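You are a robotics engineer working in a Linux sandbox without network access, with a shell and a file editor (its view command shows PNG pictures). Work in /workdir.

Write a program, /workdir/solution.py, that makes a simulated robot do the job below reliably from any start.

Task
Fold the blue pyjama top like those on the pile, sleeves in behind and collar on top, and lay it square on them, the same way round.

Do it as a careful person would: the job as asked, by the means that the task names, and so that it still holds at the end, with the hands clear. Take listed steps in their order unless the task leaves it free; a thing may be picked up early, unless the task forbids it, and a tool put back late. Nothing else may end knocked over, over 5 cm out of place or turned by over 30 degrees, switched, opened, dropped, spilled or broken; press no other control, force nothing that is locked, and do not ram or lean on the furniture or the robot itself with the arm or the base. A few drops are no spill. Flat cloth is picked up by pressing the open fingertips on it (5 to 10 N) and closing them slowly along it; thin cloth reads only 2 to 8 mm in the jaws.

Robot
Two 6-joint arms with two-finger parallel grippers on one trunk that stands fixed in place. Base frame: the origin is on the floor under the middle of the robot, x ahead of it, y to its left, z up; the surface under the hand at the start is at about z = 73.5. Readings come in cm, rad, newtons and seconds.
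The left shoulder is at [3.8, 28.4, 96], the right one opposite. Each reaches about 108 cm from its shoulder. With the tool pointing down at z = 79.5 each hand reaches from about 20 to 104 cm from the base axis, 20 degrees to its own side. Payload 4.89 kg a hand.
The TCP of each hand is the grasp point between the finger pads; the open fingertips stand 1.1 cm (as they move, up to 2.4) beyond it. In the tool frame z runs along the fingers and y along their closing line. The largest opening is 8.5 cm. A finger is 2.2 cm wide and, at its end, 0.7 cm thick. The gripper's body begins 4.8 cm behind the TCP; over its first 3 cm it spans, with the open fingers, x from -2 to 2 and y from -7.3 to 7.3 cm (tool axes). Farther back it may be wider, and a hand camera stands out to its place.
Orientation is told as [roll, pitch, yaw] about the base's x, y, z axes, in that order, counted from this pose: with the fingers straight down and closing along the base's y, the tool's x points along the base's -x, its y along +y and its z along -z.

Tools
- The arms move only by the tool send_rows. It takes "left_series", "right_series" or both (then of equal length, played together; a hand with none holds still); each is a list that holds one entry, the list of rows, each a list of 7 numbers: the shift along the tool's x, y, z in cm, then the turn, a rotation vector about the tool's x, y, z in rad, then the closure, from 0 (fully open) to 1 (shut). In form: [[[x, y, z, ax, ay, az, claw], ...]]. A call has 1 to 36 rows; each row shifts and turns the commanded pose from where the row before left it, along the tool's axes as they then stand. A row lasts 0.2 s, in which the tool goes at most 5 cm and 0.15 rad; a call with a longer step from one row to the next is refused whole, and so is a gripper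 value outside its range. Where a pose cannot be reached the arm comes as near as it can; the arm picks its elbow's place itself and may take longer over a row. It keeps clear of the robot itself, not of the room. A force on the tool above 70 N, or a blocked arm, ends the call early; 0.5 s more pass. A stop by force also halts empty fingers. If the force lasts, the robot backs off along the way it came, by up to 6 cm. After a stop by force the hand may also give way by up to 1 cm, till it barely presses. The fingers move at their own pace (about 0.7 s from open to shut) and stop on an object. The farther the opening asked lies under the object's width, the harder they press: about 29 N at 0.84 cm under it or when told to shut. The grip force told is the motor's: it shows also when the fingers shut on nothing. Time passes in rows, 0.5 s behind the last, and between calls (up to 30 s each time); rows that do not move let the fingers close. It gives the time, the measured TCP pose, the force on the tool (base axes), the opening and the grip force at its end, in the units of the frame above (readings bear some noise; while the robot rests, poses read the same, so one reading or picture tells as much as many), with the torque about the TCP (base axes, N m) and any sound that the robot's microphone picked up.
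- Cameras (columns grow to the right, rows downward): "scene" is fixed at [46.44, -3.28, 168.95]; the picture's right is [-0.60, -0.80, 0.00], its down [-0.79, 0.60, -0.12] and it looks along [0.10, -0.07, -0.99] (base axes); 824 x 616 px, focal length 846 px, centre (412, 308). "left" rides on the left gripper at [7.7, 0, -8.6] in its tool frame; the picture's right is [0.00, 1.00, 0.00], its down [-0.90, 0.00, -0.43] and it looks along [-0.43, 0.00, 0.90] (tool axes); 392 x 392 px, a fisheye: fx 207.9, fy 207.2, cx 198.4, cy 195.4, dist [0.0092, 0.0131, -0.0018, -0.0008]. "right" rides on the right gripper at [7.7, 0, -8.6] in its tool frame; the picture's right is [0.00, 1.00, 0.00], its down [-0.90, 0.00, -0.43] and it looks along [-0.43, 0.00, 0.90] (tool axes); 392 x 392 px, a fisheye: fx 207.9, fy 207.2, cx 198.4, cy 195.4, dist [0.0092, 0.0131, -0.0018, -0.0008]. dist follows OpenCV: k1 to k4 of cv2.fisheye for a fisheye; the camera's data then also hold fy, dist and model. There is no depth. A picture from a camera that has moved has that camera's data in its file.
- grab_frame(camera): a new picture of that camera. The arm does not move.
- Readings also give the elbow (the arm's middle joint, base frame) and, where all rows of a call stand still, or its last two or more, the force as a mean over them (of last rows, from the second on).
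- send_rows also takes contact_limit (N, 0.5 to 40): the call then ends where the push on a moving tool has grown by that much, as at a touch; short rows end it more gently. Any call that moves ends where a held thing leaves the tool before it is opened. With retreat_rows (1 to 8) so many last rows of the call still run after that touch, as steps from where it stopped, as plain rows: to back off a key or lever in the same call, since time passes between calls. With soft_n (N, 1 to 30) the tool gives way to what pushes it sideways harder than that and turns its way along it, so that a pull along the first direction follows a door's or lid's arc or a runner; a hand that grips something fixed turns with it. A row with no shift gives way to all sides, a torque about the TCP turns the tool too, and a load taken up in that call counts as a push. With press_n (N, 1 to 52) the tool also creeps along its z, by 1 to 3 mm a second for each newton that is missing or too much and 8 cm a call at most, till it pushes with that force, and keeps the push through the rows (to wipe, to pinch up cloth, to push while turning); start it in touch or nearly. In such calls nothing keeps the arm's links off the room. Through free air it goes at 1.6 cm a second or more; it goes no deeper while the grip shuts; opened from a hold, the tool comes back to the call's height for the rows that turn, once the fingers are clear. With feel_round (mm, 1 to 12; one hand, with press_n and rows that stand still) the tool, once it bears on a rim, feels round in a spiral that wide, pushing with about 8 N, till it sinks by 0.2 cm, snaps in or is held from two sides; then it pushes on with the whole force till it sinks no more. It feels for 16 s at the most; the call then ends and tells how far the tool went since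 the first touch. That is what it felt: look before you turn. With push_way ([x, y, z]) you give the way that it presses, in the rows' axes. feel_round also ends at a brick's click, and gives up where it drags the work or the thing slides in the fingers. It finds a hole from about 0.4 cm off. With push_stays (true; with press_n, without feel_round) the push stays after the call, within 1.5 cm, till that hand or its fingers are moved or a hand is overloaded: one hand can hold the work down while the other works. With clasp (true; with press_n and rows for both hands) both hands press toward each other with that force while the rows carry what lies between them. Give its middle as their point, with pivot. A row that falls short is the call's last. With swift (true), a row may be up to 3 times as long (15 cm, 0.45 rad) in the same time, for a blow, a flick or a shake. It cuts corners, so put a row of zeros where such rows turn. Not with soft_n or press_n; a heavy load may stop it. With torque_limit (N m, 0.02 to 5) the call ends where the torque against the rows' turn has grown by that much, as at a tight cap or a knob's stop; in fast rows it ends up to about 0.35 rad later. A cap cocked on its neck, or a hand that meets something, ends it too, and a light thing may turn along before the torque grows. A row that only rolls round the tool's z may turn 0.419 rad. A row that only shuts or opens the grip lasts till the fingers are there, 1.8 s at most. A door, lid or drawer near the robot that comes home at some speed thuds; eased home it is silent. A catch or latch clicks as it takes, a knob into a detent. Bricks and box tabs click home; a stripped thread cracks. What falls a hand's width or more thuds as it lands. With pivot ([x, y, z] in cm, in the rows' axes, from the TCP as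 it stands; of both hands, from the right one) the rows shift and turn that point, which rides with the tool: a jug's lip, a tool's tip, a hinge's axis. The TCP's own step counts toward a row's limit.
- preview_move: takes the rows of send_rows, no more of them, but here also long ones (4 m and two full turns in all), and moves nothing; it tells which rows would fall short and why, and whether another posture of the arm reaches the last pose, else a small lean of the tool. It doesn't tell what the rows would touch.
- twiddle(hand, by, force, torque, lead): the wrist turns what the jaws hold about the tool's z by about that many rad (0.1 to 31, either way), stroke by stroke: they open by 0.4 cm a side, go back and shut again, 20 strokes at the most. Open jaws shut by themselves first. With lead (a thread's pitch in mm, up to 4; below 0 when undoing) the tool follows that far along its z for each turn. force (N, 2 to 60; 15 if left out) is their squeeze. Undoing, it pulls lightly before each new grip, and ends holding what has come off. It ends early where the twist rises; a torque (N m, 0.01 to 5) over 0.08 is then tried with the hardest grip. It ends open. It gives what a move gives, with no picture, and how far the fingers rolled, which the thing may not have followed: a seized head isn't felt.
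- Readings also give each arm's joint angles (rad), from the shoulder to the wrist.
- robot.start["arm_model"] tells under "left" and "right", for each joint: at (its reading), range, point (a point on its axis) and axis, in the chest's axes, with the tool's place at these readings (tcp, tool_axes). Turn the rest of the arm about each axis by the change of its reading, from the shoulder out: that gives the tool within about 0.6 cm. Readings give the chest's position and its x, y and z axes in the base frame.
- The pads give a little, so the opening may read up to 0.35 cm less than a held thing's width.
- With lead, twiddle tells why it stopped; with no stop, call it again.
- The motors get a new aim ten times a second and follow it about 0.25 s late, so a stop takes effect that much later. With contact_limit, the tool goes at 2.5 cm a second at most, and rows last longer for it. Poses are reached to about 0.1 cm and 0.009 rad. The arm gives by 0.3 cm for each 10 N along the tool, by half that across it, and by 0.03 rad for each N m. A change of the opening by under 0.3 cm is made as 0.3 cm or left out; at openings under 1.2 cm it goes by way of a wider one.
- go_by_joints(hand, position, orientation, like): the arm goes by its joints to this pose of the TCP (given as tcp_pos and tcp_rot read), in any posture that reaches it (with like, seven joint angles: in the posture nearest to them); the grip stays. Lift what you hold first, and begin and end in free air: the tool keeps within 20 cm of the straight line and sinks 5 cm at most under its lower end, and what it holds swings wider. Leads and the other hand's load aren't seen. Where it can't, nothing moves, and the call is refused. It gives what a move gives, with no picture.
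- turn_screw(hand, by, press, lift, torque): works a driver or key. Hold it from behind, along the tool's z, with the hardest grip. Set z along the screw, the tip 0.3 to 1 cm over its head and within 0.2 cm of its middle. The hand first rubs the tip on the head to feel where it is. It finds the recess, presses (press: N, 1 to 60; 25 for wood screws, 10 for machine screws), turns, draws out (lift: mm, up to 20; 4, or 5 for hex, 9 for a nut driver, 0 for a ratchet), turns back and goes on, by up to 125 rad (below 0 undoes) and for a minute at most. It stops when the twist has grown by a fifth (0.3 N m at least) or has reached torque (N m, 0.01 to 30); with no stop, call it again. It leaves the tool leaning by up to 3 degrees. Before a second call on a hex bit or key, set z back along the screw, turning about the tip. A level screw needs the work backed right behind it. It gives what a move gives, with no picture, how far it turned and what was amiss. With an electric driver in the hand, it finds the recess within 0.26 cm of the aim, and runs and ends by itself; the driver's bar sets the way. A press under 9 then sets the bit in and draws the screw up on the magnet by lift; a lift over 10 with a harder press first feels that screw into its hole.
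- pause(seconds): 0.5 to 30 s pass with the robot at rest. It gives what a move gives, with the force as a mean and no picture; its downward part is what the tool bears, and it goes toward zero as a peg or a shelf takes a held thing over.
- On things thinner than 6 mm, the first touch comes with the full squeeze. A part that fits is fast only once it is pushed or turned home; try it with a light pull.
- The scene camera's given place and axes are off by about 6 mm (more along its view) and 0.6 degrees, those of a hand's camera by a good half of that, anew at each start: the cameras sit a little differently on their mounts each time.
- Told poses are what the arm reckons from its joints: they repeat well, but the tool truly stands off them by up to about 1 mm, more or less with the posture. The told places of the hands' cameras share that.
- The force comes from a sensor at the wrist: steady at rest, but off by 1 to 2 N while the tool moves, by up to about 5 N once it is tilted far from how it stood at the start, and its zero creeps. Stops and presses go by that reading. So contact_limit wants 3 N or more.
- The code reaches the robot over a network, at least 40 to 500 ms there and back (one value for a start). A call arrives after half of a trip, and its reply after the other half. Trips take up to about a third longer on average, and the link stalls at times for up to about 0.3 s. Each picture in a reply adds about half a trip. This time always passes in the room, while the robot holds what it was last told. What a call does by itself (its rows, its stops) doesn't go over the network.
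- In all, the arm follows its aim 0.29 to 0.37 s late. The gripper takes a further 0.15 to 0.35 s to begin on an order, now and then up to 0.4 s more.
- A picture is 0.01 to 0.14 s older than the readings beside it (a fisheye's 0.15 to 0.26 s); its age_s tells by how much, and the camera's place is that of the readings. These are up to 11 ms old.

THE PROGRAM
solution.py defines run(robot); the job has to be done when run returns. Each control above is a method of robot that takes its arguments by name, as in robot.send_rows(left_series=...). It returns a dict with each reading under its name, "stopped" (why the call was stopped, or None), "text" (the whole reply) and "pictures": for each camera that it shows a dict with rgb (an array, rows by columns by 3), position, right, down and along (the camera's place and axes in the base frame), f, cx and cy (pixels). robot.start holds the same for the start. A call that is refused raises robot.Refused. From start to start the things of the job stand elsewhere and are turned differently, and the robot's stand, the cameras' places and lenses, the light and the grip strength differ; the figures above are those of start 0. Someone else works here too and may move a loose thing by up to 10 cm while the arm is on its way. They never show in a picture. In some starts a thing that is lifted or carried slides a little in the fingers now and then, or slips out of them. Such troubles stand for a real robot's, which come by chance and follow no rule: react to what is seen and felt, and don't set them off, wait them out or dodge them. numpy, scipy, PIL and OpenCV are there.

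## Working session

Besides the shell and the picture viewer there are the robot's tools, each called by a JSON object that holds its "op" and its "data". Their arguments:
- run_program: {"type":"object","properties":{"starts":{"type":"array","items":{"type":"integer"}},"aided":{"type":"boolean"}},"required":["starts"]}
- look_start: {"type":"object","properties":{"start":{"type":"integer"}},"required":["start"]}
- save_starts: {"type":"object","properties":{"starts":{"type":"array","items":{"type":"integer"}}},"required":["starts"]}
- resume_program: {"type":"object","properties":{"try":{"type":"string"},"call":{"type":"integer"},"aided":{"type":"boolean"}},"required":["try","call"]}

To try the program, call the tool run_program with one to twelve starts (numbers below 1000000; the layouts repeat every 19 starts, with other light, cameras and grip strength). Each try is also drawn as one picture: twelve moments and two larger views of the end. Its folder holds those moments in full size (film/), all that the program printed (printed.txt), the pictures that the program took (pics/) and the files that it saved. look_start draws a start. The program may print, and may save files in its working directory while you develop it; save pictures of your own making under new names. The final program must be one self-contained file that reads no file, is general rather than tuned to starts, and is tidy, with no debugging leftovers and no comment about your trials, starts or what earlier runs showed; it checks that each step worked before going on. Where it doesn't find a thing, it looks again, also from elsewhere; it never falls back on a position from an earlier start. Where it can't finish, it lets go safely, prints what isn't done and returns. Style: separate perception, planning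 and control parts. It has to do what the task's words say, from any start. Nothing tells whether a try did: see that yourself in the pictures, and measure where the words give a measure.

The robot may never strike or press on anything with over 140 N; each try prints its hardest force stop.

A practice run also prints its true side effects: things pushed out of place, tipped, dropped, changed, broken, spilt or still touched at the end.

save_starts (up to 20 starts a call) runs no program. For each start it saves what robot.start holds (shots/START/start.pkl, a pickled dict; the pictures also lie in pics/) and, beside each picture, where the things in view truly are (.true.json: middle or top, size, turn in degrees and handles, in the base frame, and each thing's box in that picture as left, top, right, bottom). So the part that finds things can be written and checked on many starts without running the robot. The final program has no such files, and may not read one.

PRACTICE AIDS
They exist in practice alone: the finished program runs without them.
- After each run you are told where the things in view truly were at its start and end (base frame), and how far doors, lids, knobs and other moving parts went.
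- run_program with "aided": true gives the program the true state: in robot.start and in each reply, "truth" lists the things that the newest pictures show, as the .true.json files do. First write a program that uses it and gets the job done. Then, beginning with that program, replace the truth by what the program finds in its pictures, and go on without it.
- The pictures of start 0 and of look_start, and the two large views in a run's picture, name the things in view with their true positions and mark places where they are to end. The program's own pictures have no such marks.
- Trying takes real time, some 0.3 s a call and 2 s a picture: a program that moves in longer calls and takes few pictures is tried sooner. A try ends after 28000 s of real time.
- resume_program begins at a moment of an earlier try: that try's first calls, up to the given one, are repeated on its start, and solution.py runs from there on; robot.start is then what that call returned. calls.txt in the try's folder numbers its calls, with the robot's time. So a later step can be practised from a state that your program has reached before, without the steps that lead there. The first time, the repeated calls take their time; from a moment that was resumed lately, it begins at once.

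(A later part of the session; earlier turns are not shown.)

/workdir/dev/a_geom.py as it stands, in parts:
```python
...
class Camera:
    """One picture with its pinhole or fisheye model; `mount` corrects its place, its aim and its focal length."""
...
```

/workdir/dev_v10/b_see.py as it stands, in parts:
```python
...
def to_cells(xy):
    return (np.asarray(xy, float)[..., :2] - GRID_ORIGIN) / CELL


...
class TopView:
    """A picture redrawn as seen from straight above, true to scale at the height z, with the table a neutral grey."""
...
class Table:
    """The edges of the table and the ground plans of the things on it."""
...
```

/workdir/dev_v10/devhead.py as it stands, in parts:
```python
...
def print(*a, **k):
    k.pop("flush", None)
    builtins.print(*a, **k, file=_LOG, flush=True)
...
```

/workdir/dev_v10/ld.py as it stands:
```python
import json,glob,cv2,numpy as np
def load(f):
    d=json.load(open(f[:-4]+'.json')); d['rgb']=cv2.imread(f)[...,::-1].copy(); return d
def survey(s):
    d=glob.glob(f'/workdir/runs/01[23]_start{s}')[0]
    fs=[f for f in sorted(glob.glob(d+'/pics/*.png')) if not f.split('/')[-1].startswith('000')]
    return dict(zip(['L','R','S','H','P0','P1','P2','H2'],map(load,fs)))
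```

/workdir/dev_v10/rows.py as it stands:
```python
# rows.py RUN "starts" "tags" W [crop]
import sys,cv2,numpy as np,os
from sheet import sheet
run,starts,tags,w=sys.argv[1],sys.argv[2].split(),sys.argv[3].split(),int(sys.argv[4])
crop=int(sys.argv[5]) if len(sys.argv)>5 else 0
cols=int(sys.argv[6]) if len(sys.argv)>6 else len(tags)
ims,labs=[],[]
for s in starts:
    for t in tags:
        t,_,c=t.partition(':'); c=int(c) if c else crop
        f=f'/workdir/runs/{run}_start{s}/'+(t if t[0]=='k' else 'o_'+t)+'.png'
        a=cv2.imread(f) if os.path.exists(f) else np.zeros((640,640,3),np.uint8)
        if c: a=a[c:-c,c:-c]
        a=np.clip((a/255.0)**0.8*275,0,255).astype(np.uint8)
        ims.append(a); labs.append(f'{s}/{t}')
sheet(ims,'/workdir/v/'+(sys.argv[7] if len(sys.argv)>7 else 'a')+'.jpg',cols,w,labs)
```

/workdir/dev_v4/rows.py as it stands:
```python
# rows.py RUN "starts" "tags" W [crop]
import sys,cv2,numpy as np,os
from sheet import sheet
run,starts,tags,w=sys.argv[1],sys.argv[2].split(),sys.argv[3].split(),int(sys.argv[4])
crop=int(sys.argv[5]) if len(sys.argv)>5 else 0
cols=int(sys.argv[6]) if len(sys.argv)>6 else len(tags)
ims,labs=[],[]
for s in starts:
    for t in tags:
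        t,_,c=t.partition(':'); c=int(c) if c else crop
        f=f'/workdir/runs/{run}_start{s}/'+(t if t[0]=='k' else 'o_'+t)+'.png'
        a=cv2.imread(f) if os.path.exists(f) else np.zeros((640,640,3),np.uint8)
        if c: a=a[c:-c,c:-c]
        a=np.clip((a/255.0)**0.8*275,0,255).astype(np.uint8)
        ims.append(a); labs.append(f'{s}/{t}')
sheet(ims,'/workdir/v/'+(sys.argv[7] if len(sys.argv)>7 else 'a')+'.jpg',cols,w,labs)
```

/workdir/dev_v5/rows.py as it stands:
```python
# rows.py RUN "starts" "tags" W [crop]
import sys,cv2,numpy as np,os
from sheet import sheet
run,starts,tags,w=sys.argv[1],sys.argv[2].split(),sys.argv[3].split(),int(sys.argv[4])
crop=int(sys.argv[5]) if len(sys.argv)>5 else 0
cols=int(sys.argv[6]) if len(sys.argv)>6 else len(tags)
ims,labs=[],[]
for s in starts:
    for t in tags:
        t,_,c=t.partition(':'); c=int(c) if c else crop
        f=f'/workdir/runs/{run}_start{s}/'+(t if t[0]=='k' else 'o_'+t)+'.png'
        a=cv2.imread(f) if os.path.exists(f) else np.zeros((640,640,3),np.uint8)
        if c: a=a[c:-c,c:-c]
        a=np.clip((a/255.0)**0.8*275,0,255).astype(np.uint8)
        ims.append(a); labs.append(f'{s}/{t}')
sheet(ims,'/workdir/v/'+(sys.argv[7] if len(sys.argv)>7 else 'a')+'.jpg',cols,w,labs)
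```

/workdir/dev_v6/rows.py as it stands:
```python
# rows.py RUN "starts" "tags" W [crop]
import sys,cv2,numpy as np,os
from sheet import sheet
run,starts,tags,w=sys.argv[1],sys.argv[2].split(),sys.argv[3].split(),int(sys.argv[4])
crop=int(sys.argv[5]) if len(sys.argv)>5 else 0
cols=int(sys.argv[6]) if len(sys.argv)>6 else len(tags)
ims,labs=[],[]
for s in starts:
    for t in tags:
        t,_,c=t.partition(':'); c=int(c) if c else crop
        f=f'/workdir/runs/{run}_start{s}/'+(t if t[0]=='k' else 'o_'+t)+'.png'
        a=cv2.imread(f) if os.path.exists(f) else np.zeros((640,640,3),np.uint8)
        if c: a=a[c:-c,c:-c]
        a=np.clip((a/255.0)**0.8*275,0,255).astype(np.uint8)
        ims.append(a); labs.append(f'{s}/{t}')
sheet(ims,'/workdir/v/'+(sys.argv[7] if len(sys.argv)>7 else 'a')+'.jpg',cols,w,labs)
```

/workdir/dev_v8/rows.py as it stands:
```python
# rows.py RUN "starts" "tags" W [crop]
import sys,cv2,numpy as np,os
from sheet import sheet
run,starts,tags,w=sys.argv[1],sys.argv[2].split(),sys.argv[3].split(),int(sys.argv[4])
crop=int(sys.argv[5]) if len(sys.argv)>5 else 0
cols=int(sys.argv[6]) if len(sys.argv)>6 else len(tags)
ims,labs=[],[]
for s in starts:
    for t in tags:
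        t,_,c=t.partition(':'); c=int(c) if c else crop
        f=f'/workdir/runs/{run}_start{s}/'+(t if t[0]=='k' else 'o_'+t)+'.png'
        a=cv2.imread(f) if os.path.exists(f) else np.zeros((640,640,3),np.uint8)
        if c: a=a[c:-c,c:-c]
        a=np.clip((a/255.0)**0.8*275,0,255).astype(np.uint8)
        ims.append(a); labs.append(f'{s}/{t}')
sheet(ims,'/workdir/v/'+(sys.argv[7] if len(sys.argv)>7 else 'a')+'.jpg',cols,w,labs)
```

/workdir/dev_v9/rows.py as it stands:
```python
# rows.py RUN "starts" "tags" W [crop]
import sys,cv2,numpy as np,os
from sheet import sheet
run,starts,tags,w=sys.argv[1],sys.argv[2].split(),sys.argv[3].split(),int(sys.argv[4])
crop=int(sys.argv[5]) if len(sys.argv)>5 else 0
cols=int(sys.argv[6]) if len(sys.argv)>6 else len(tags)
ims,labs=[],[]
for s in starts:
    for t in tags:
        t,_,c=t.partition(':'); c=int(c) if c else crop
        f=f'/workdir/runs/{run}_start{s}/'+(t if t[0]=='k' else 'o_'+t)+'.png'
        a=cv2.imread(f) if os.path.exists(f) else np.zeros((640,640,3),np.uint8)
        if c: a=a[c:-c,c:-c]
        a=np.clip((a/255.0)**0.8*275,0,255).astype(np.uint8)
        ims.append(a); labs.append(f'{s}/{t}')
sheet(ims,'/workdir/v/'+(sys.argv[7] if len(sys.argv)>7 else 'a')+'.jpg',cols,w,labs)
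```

```bash
cd /workdir/dev; python3 rows.py 028 "194" "9 10 11 12 13 14 15 16 17 18 19 20 21 22 23 24 25 26 27 28" 270 10 7 a; grep -E "STRIP|INSET|PACKET" ../runs/028_start{189,193,194,196}/log.txt | cut -c16-140
```

```text
rt189/log.txt:STRIP [ 38.3  -24.23] 0.03 L 43.4 w 19.4
rt189/log.txt:INSET 0.2 drawn 6.5
rt189/log.txt:PACKET [ 81.05 -22.92] 2.84 L 35.9 w 17.6 marks [nan nan] ['its front is not all on top']
rt189/log.txt:STRIP [ 38.38 -22.42] -0.04 L 42.9 w 17.7
rt189/log.txt:INSET 0.0 drawn 7.5
rt189/log.txt:PACKET [ 65.41 -23.27] 3.09 L 21.7 w 19.3 marks [10.17 -0.09] []
rt193/log.txt:STRIP [ 27.47 -14.63] -0.11 L 42.9 w 18.2
rt193/log.txt:INSET 0.0 drawn 9.0
rt193/log.txt:PACKET [ 55.21 -17.88] 3.02 L 23.9 w 19.0 marks [10.7   0.44] []
rt193/log.txt:STRIP [ 27.25 -15.54] -0.01 L 42.9 w 17.8
rt193/log.txt:INSET 0.0 drawn 8.4
rt193/log.txt:PACKET [ 54.62 -15.64] -3.13 L 22.4 w 18.6 marks [10.02  0.18] []
rt194/log.txt:STRIP [ 22.17 -17.59] -0.02 L 43.0 w 18.4
rt194/log.txt:INSET 0.0 drawn 10.7
rt194/log.txt:PACKET [ 51.79 -17.81] 3.14 L 24.6 w 18.6 marks [11.57  0.35] []
rt194/log.txt:STRIP [ 23.4  -18.32] 0.01 L 44.0 w 18.4
rt194/log.txt:INSET 0.2 drawn 8.7
rt194/log.txt:PACKET [ 50.15 -19.19] 3.04 L 21.4 w 19.3 marks [8.48 0.08] ['it is not as long as the others']
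rt196/log.txt:STRIP [ 23.22 -20.04] -0.05 L 43.2 w 18.0
rt196/log.txt:INSET 0.0 drawn 11.0
rt196/log.txt:PACKET [ 52.77 -22.64] 3.06 L 24.2 w 18.5 marks [11.1  -0.26] []
rt196/log.txt:STRIP [ 23.6  -19.39] -0.02 L 43.3 w 18.4
rt196/log.txt:INSET 0.0 drawn 10.0
rt196/log.txt:PACKET [ 52.38 -20.87] 3.11 L 21.4 w 19.4 marks [9.35 0.66] ['it is not as long as the others']
rt196/log.txt:STRIP [ 21.63 -19.87] -0.14 L 42.9 w 18.1
rt196/log.txt:INSET 0.0 drawn 13.3
rt196/log.txt:PACKET [ 52.93 -25.67] 2.95 L 23.7 w 19.1 marks [10.54 -0.43] []
```

View /workdir/v/a.jpg

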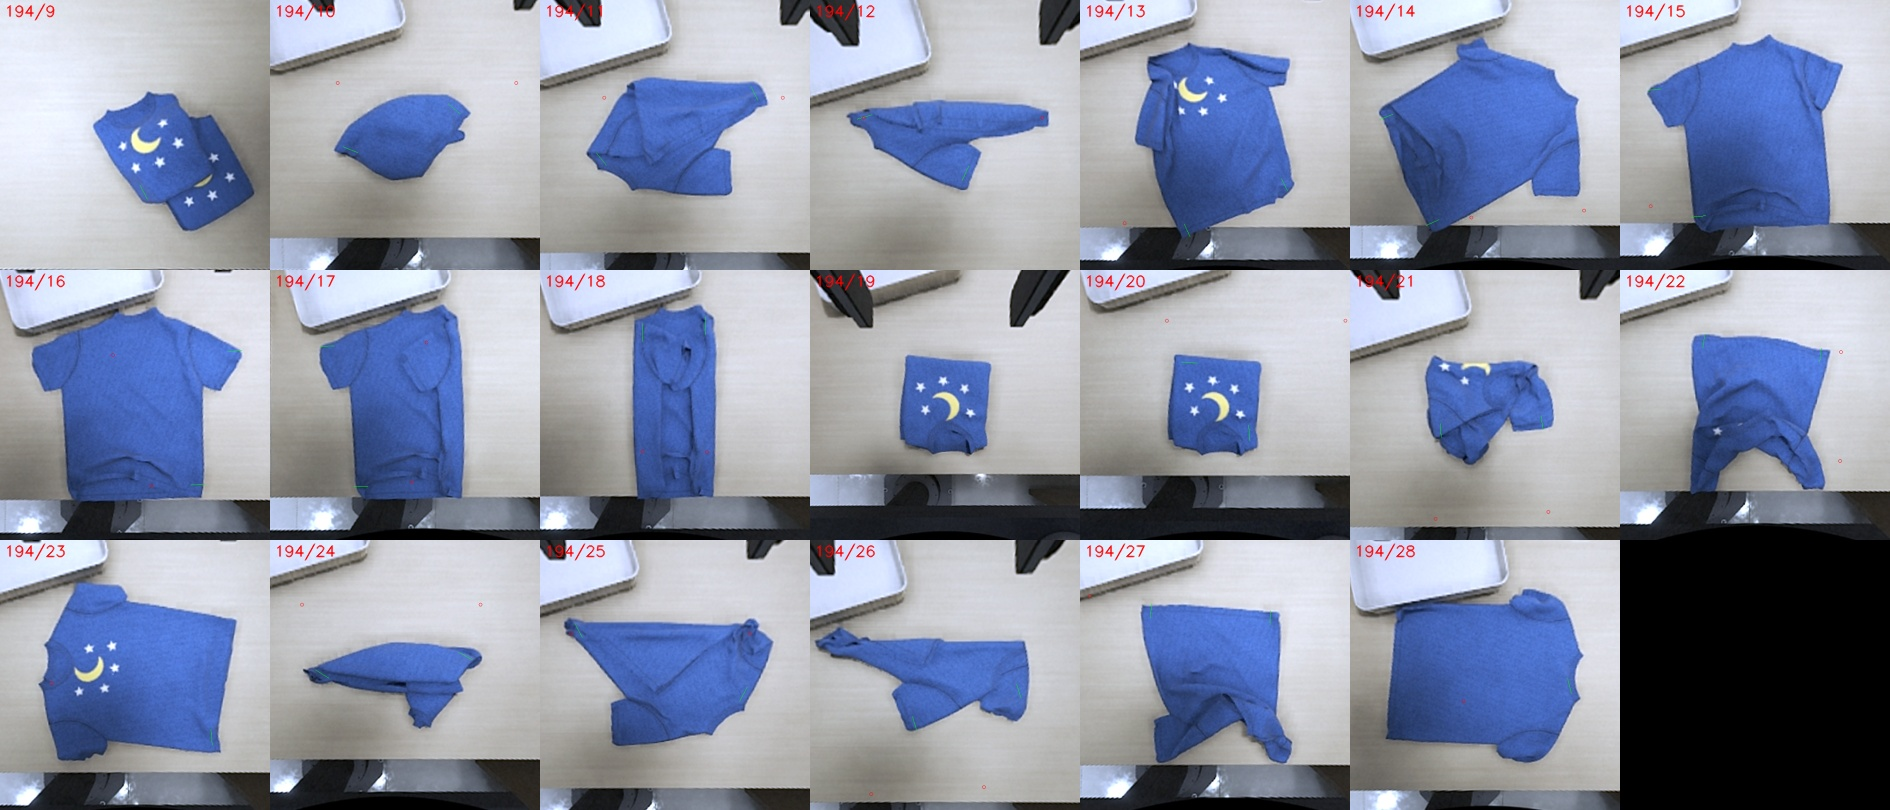

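```bash
cd /workdir/dev; grep -E "SITE|MOUNT" ../runs/028_start194/log.txt ../runs/027_start175/log.txt | cut -c1-220; cat > /tmp/t.py <<'EOF'
import pickle,numpy as np,glob,sys
sys.path.insert(0,'/workdir/dev')
from ld import *
exec(open('/workdir/dev/a_geom.py').read()); exec(open('/workdir/dev/b_see.py').read())
np.set_printoptions(precision=1,suppress=True)
fs=[f for f in sorted(glob.glob('/workdir/runs/028_start194/pics/*.png')) if not f.split('/')[-1].startswith('000')]
print([f.split('/')[-1] for f in fs[:14]])
cams=[Camera(load(f)) for f in fs[:12]]
for c in cams: print(c.pos)
T=Table(cams[:2]); print(T.things)
for k in (8,9,10):
    print(k,Table(cams[:2]+[cams[k]]).things)
T=Table(cams[:2]+[cams[8]])
ims=[]
for cam in (cams[0],cams[8],Camera(pickle.load(open('/workdir/runs/028_start194/cam_28.pkl','rb')))):
    v=TopView(cam,77.9); im=np.clip(v.image[...,::-1],0,255).astype(np.uint8).copy()
    for p in T.things: cv2.polylines(im,[np.round(to_cells(p)[:,::-1]).astype(np.int32)],True,(0,0,255),1)
    cv2.circle(im,tuple(np.round(to_cells((63.9,1.6))[::-1]).astype(int)),3,(0,255,0),-1)
    ims.append(cv2.resize(im[200:480,470:800][::-1,::-1],None,fx=1.8,fy=1.8))
cv2.imwrite('/workdir/v/a.jpg',np.hstack(ims))
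EOF
python3 /tmp/t.py
```

```text
../runs/028_start194/log.txt:MOUNT 4 [-0.08 -0.17 -0.05  0.21 -0.02 -0.1  -0.96] 77.14
../runs/028_start194/log.txt:SITE [ 23.2 -16. ] 0.0 table [24.2 93.6 17.6] [(array([ 64.53, -18.95]), array([93.23, 16.46]))]
../runs/027_start175/log.txt:MOUNT 4 [-0.01  0.18  0.02  0.07 -0.02  0.13 -1.04] 77.19
../runs/027_start175/log.txt:SITE [ 23.8 -16. ] 0.0 table [23.8 93.2 18. ] [(array([ 64.36, -18.98]), array([93.23, 16.85]))]
['002_left.png', '003_right.png', '006_right.png', '008_right.png', '011_right.png', '014_right.png', '017_right.png', '019_right.png', '023_right.png', '026_right.png', '029_right.png', '050_right.png', '053_right.png', '065_right.png']
[ 42.3   5.  130.1]
[ 42.3 -57.9 130.1]
[ 42.6 -79.7 113.1]
[ 56.  -64.2 112.4]
[ 30.3 -94.8 107.8]
[ 49.6 -70.4 113. ]
[ 43.9 -89.5 113.1]
[ 42.5 -79.9 113.1]
[ 62.6 -19.8 118.2]
[ 42.8 -21.1 122.1]
[ 30.9 -32.5  90.6]
[ 41.2 -28.1 122.1]
[array([[ 66.2, -19.8],
       [ 65.4,  15.4],
       [ 91.8,  16. ],
       [ 92.6, -19.3]])]
8 [array([[ 66.7, -18.9],
       [ 65. ,  15.1],
       [ 91.6,  16.5],
       [ 93.4, -17.5]])]
9 [array([[ 67.5, -18.9],
       [ 65.1,  15. ],
       [ 91.5,  16.8],
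       [ 93.9, -17. ]])]
10 [array([[ 66.2, -19.8],
       [ 65.4,  15.4],
       [ 91.8,  16. ],
       [ 92.6, -19.3]])]
```

View /workdir/v/a.jpg

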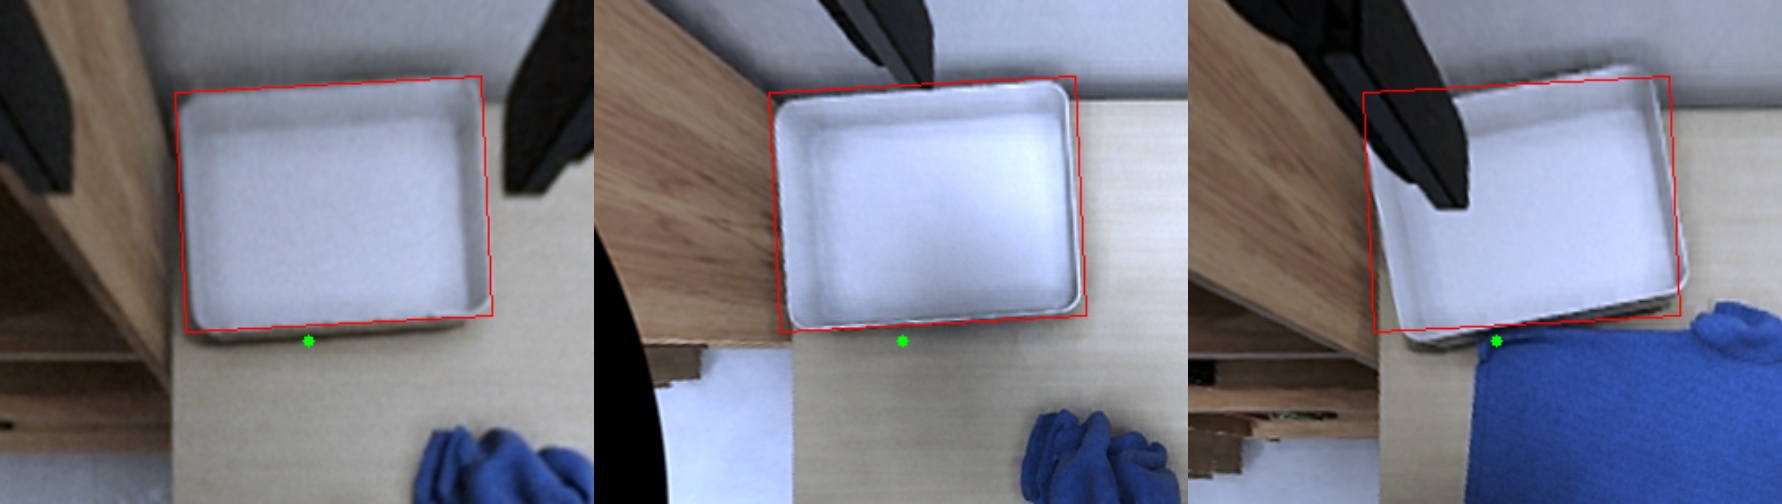

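```bash
cd /workdir; cmp solution.py sol_027.py && echo same; ls; ls dev
```

```text
same
__pycache__
dev
dev_v10
dev_v3
dev_v4
dev_v5
dev_v6
dev_v8
dev_v9
pics
runs
shots
sol_025.py
sol_027.py
solution.py
start0
v
a_geom.py
b_see.py
c_plan.py
d_ctl.py
devhead.py
e10.py
e8.py
e9.py
e_job.py
ed.py
fake.py
fin.sh
ld.py
mk.sh
old
ortho.py
p1.py
p2.py
p3.py
p4.py
p5.py
p6.py
p7.py
p8.py
pk.py
q1.py
rows.py
rp.py
s1.py
sheet.py
smoke.py
t10.py
t11.py
t2.py
t3.py
t4.py
t5.py
t6.py
t7.py
t8.py
t9.py
tail.py
tow.pkl
tr.py
u1.py
u2.py
u3.py
u4.py
u5.py
u6.py
u7.py
u8.py
v1.py
v2.py
v3.py
w1.py
w2.py
w3.py
w4.py
w5.py
w6.py
w7.py
w8.py
w9.py
x_5.py
x_prev.py
x_tow.py
```

```bash
cd /workdir/dev; cat d_ctl.py
```

```text
# --------------------------------------------------------------------------- control

class Arms:
    """Moves both hands along poses, and pinches, carries and lets go of cloth."""

    PRESS = 7.0     # newtons

    def __init__(self, robot, room):
        self.robot, self.room = robot, room
        self.reading = robot.start
        self.mount = {hand: None for hand in HANDS}
        self.aim = {hand: pose((0, 0), 0, gap=min(self.opening(hand), JAW)) for hand in HANDS}
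        self.aim = {hand: self.measured(hand) for hand in HANDS}

    def measured(self, hand):
        axes = Rotation.from_euler("xyz", self.reading[hand + "_tcp_rot"]).as_matrix()
        lean = unit(axes[:2, 2]) * np.arccos(np.clip(axes[2, 2], -1, 1))
        upright = Rotation.from_rotvec([lean[1], -lean[0], 0]).as_matrix() @ axes
        yaw = self.aim[hand][3] + wrap(heading(upright[:2, 0]) - self.aim[hand][3])
        place = self.reading[hand + "_tcp_pos"]
        return pose(place, place[2], yaw, lean, self.aim[hand][6])

    def opening(self, hand):
        return float(self.reading[hand + "_finger_gap"])

    def force(self, hand):
        return np.array(self.reading.get(hand + "_mean force", self.reading[hand + "_force"]), float)

    def holds(self, hands):
        return all(0.1 < self.opening(hand) < 2.5 for hand in hands)

    def picture(self, hand):
        self.last_frame = self.robot.grab_frame(camera=hand)  #DEV
        return Camera(self.last_frame["pictures"][hand], self.mount[hand])  #DEV
        return Camera(self.robot.grab_frame(camera=hand)["pictures"][hand], self.mount[hand])

    def _send(self, rows, **options):
        """Plays rows of poses in one call and tells whether the hands got to the last ones."""
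        series = {}
        for hand, poses in rows.items():
            chain = np.vstack([self.aim[hand], poses])
            axes = tool_axes(chain)
            shifts = np.einsum("nij,ni->nj", axes[:-1], np.diff(chain[:, :3], axis=0))
            turns = Rotation.from_matrix(axes[:-1].transpose(0, 2, 1) @ axes[1:]).as_rotvec()
            closure = np.clip(1 - chain[1:, 6:] / JAW, 0, 1)
            series[hand + "_series"] = [np.hstack([shifts, turns, closure]).tolist()]
        self.reading = self.robot.send_rows(**series, **options)
        arrived = not self.reading["stopped"]
        for hand, poses in rows.items():
            self.aim[hand] = poses[-1].copy()
            actual = self.measured(hand)
            there = distance(actual[:3], poses[-1][:3]) < 0.8 and distance(actual[3:6], poses[-1][3:6]) < 0.1
            arrived &= there
            if not there or self.reading["stopped"] or options or self.force(hand)[2] < 3:
                self.aim[hand] = actual
        LOG(self, rows, arrived, options)  #DEV
        return arrived

    def follow(self, paths, step=4.8, settle=0, **options):
        """Moves the given hands through their lists of poses; tells whether they got to the end."""
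        rows = densify({hand: [self.aim[hand]] + list(path) for hand, path in paths.items()}, step)
        rows = {hand: np.vstack([r] + [r[-1]] * settle) for hand, r in rows.items()}
        count = len(next(iter(rows.values())))
        return all(self._send({hand: r[i:i + 36] for hand, r in rows.items()}, **options) for i in range(0, count, 36))

    def _route(self, goals):
        """Paths to the goals over everything on the table; where need be, one hand waits or goes aside."""
        lifted, above = ({h: self.room.eased(h, changed(p[h], z=max(p[h][2], TABLE_Z + 15))) for h in HANDS}
                         for p in (self.aim, goals))
        stages = {"n": lifted, "g": above, "p": PARKED}
        best = None
        for route in ("", "gn", "ng", "pn pg", "np gp", "pp", "pn pp pg", "np pp gp", "pn pp gp", "np pp pg"):
            paths = {h: [lifted[h]] + [stages[stop[k]][h] for stop in route.split()] + [above[h]]
                     for k, h in enumerate(HANDS)}
            margin = self.room.margin(paths)
            if best is None or margin > best[0] + 0.3:
                best = margin, paths
            if margin > 0.5:
                break
        return {hand: best[1][hand] + [goals[hand]] for hand in HANDS}

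    def travel(self, goals, settle=0):
        """Takes empty hands to their goals; a hand with none is parked."""
        goals = {**PARKED, **goals}
        if not (self.follow(self._route(goals), settle=settle) or self.follow(self._route(goals), settle=settle)):
            raise Missed("an arm did not get to its place")

    def park(self):
        self.follow(self._route(PARKED))

    def hover(self, plan):
        """Brings the open fingers over their grips."""
        self.travel({hand: self._raised(hand, self._opened(*part), 7.0) for hand, part in plan.items()}, settle=1)

    @staticmethod
    def _opened(grip, poses):
        return changed(poses[0], xy=poses[0][:2] - grip.closing * grip.sweep, gap=grip.opening)

    def _raised(self, hand, start, by):
        return self.room.eased(hand, changed(start, z=start[2] + by))

    def _press(self, starts):
        """Lowers the fingertips on the cloth at these poses and bears on it."""
        self.follow({hand: [changed(start, z=min(start[2] + 5.5, self.aim[hand][2])), start]
                     for hand, start in starts.items()}, contact_limit=10.0)
        if any(self.aim[hand][2] > start[2] + 3.0 for hand, start in starts.items()):
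            self.let_go()
            raise OutOfReach("something is in the fingers' way")
        for _ in range(3):
            self._send({hand: np.array([self.aim[hand]] * 3) for hand in starts}, press_n=self.PRESS)
            if min(self.force(hand)[2] for hand in starts) > 4.0:
                break

    def slide(self, plan):
        """Bears on the cloth and takes it along by the grips' sweeps, without closing the fingers."""
        self._press({hand: self._opened(*part) for hand, part in plan.items()})
        self.follow({hand: [changed(self.aim[hand], xy=self.aim[hand][:2] + grip.closing * grip.sweep)]
                     for hand, (grip, _) in plan.items()}, step=0.6, settle=2, press_n=self.PRESS)
        self.follow({hand: [changed(self.aim[hand], z=self.aim[hand][2] + 4)] for hand in plan})

    def pinch(self, plan):
        """Presses the open fingertips on the cloth and closes them along it; an empty hand tries farther in."""
        starts = {hand: self._opened(*part) for hand, part in plan.items()}
        empty = list(plan)
        for _ in range(3):
            self._press({hand: starts[hand] for hand in empty})
            rows = {}
            for hand in empty:
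                grip, start = plan[hand][0], self.aim[hand]
                shut = changed(start, xy=start[:2] + grip.closing * grip.sweep, gap=0.0)
                rows[hand] = np.array([(start + shut) / 2 if grip.sweep else start, shut])
            self._send(rows, press_n=self.PRESS)
            empty = [hand for hand in empty if not self.holds([hand])]
            if not empty:
                return
            self.follow({hand: [changed(self.aim[hand], z=self.aim[hand][2] + 2)] for hand in empty})
            for hand in empty:
                starts[hand][:2] += 0.7 * plan[hand][0].closing
            self.follow({hand: [changed(starts[hand], z=starts[hand][2] + 2)] for hand in empty}, settle=2)
        self.let_go()
        raise Missed("the fingers did not take up the cloth")

    def carry(self, paths, step=4.0):
        """Takes the cloth along the paths, from their second poses on; tells whether all hands still hold it.

        If one hand loses the cloth early, the other takes it back; if late, the other goes on.
        """
        lead = max(paths)
        ahead = list(range(1, len(paths[lead])))
        for _ in range(4):
            if self.follow({hand: [changed(path[i], gap=0.0) for i in ahead] for hand, path in paths.items()}, step):
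                break
            if not any(self.holds([hand]) for hand in paths):
                break
            nearest = min(ahead, key=lambda i: distance(paths[lead][i][:3], self.aim[lead][:3]))
            if not self.holds(paths) and 0 < nearest < 0.4 * len(paths[lead]):
                ahead = list(range(nearest - 1, -1, -1))
            else:
                ahead = ahead[ahead.index(nearest) + 1:] or ahead[-1:]
        return self.holds(paths)

    def stretch(self):
        """Moves the hands apart till the cloth between them is taut; returns how far apart they then are."""
        apart = unit((self.aim["left"] - self.aim["right"])[:2])
        ways = {"left": apart / 2, "right": -apart / 2}
        for _ in range(14):
            width = distance(self.aim["left"][:2], self.aim["right"][:2])
            pull = (self.force("right") - self.force("left"))[:2] @ apart / 2
            if pull > 2.2 or width > 46.0 or not self.holds(HANDS):
                break
            step = 3.6 if pull < 0.9 and width < 34.0 else 2.6 if pull < 1.0 else 1.3
            self.follow({hand: [self.room.eased(hand, changed(p, xy=p[:2] + step * ways[hand]))]
                         for hand, p in self.aim.items()})
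        return distance(self.aim["left"][:2], self.aim["right"][:2])

    def release(self, paths, opening=1.8):
        """Opens the fingers a little and draws them off the cloth, on along the way that they came."""
        opened, clear = {}, {}
        for hand, path in paths.items():
            now, onward = self.aim[hand], unit(path[-1][:2] - path[-2][:2])
            opened[hand] = changed(now, xy=now[:2] + onward * opening / 3, gap=opening)
            clear[hand] = changed(opened[hand], xy=opened[hand][:2] + onward)
            clear[hand][:3] -= 3.5 * tool_axes(now)[:, 2]
            if not self.room.fits(hand, clear[hand]):
                opened[hand], clear[hand] = changed(now, gap=opening), changed(now, z=now[2] + 3.5, gap=opening)
        self.follow({hand: [p] for hand, p in opened.items()}, settle=1)
        self.follow({hand: [p] for hand, p in clear.items()}, step=2.0)

    def let_go(self):
        """Lowers whatever a hand still holds, opens the fingers and lifts them clear."""
        for hand in HANDS:
            if self.holds([hand]) and self.aim[hand][6] == 0 and self.aim[hand][2] > TOUCH_Z + 8:
                self.follow({hand: [self.room.eased(hand, changed(self.aim[hand], z=TOUCH_Z + 8))]})
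        self.follow({hand: [changed(p, gap=max(p[6], 3.0))] for hand, p in self.aim.items()}, settle=2)
        self.follow({hand: [self._raised(hand, p, excess(TOUCH_Z + 8 - p[2]))] for hand, p in self.aim.items()})
```

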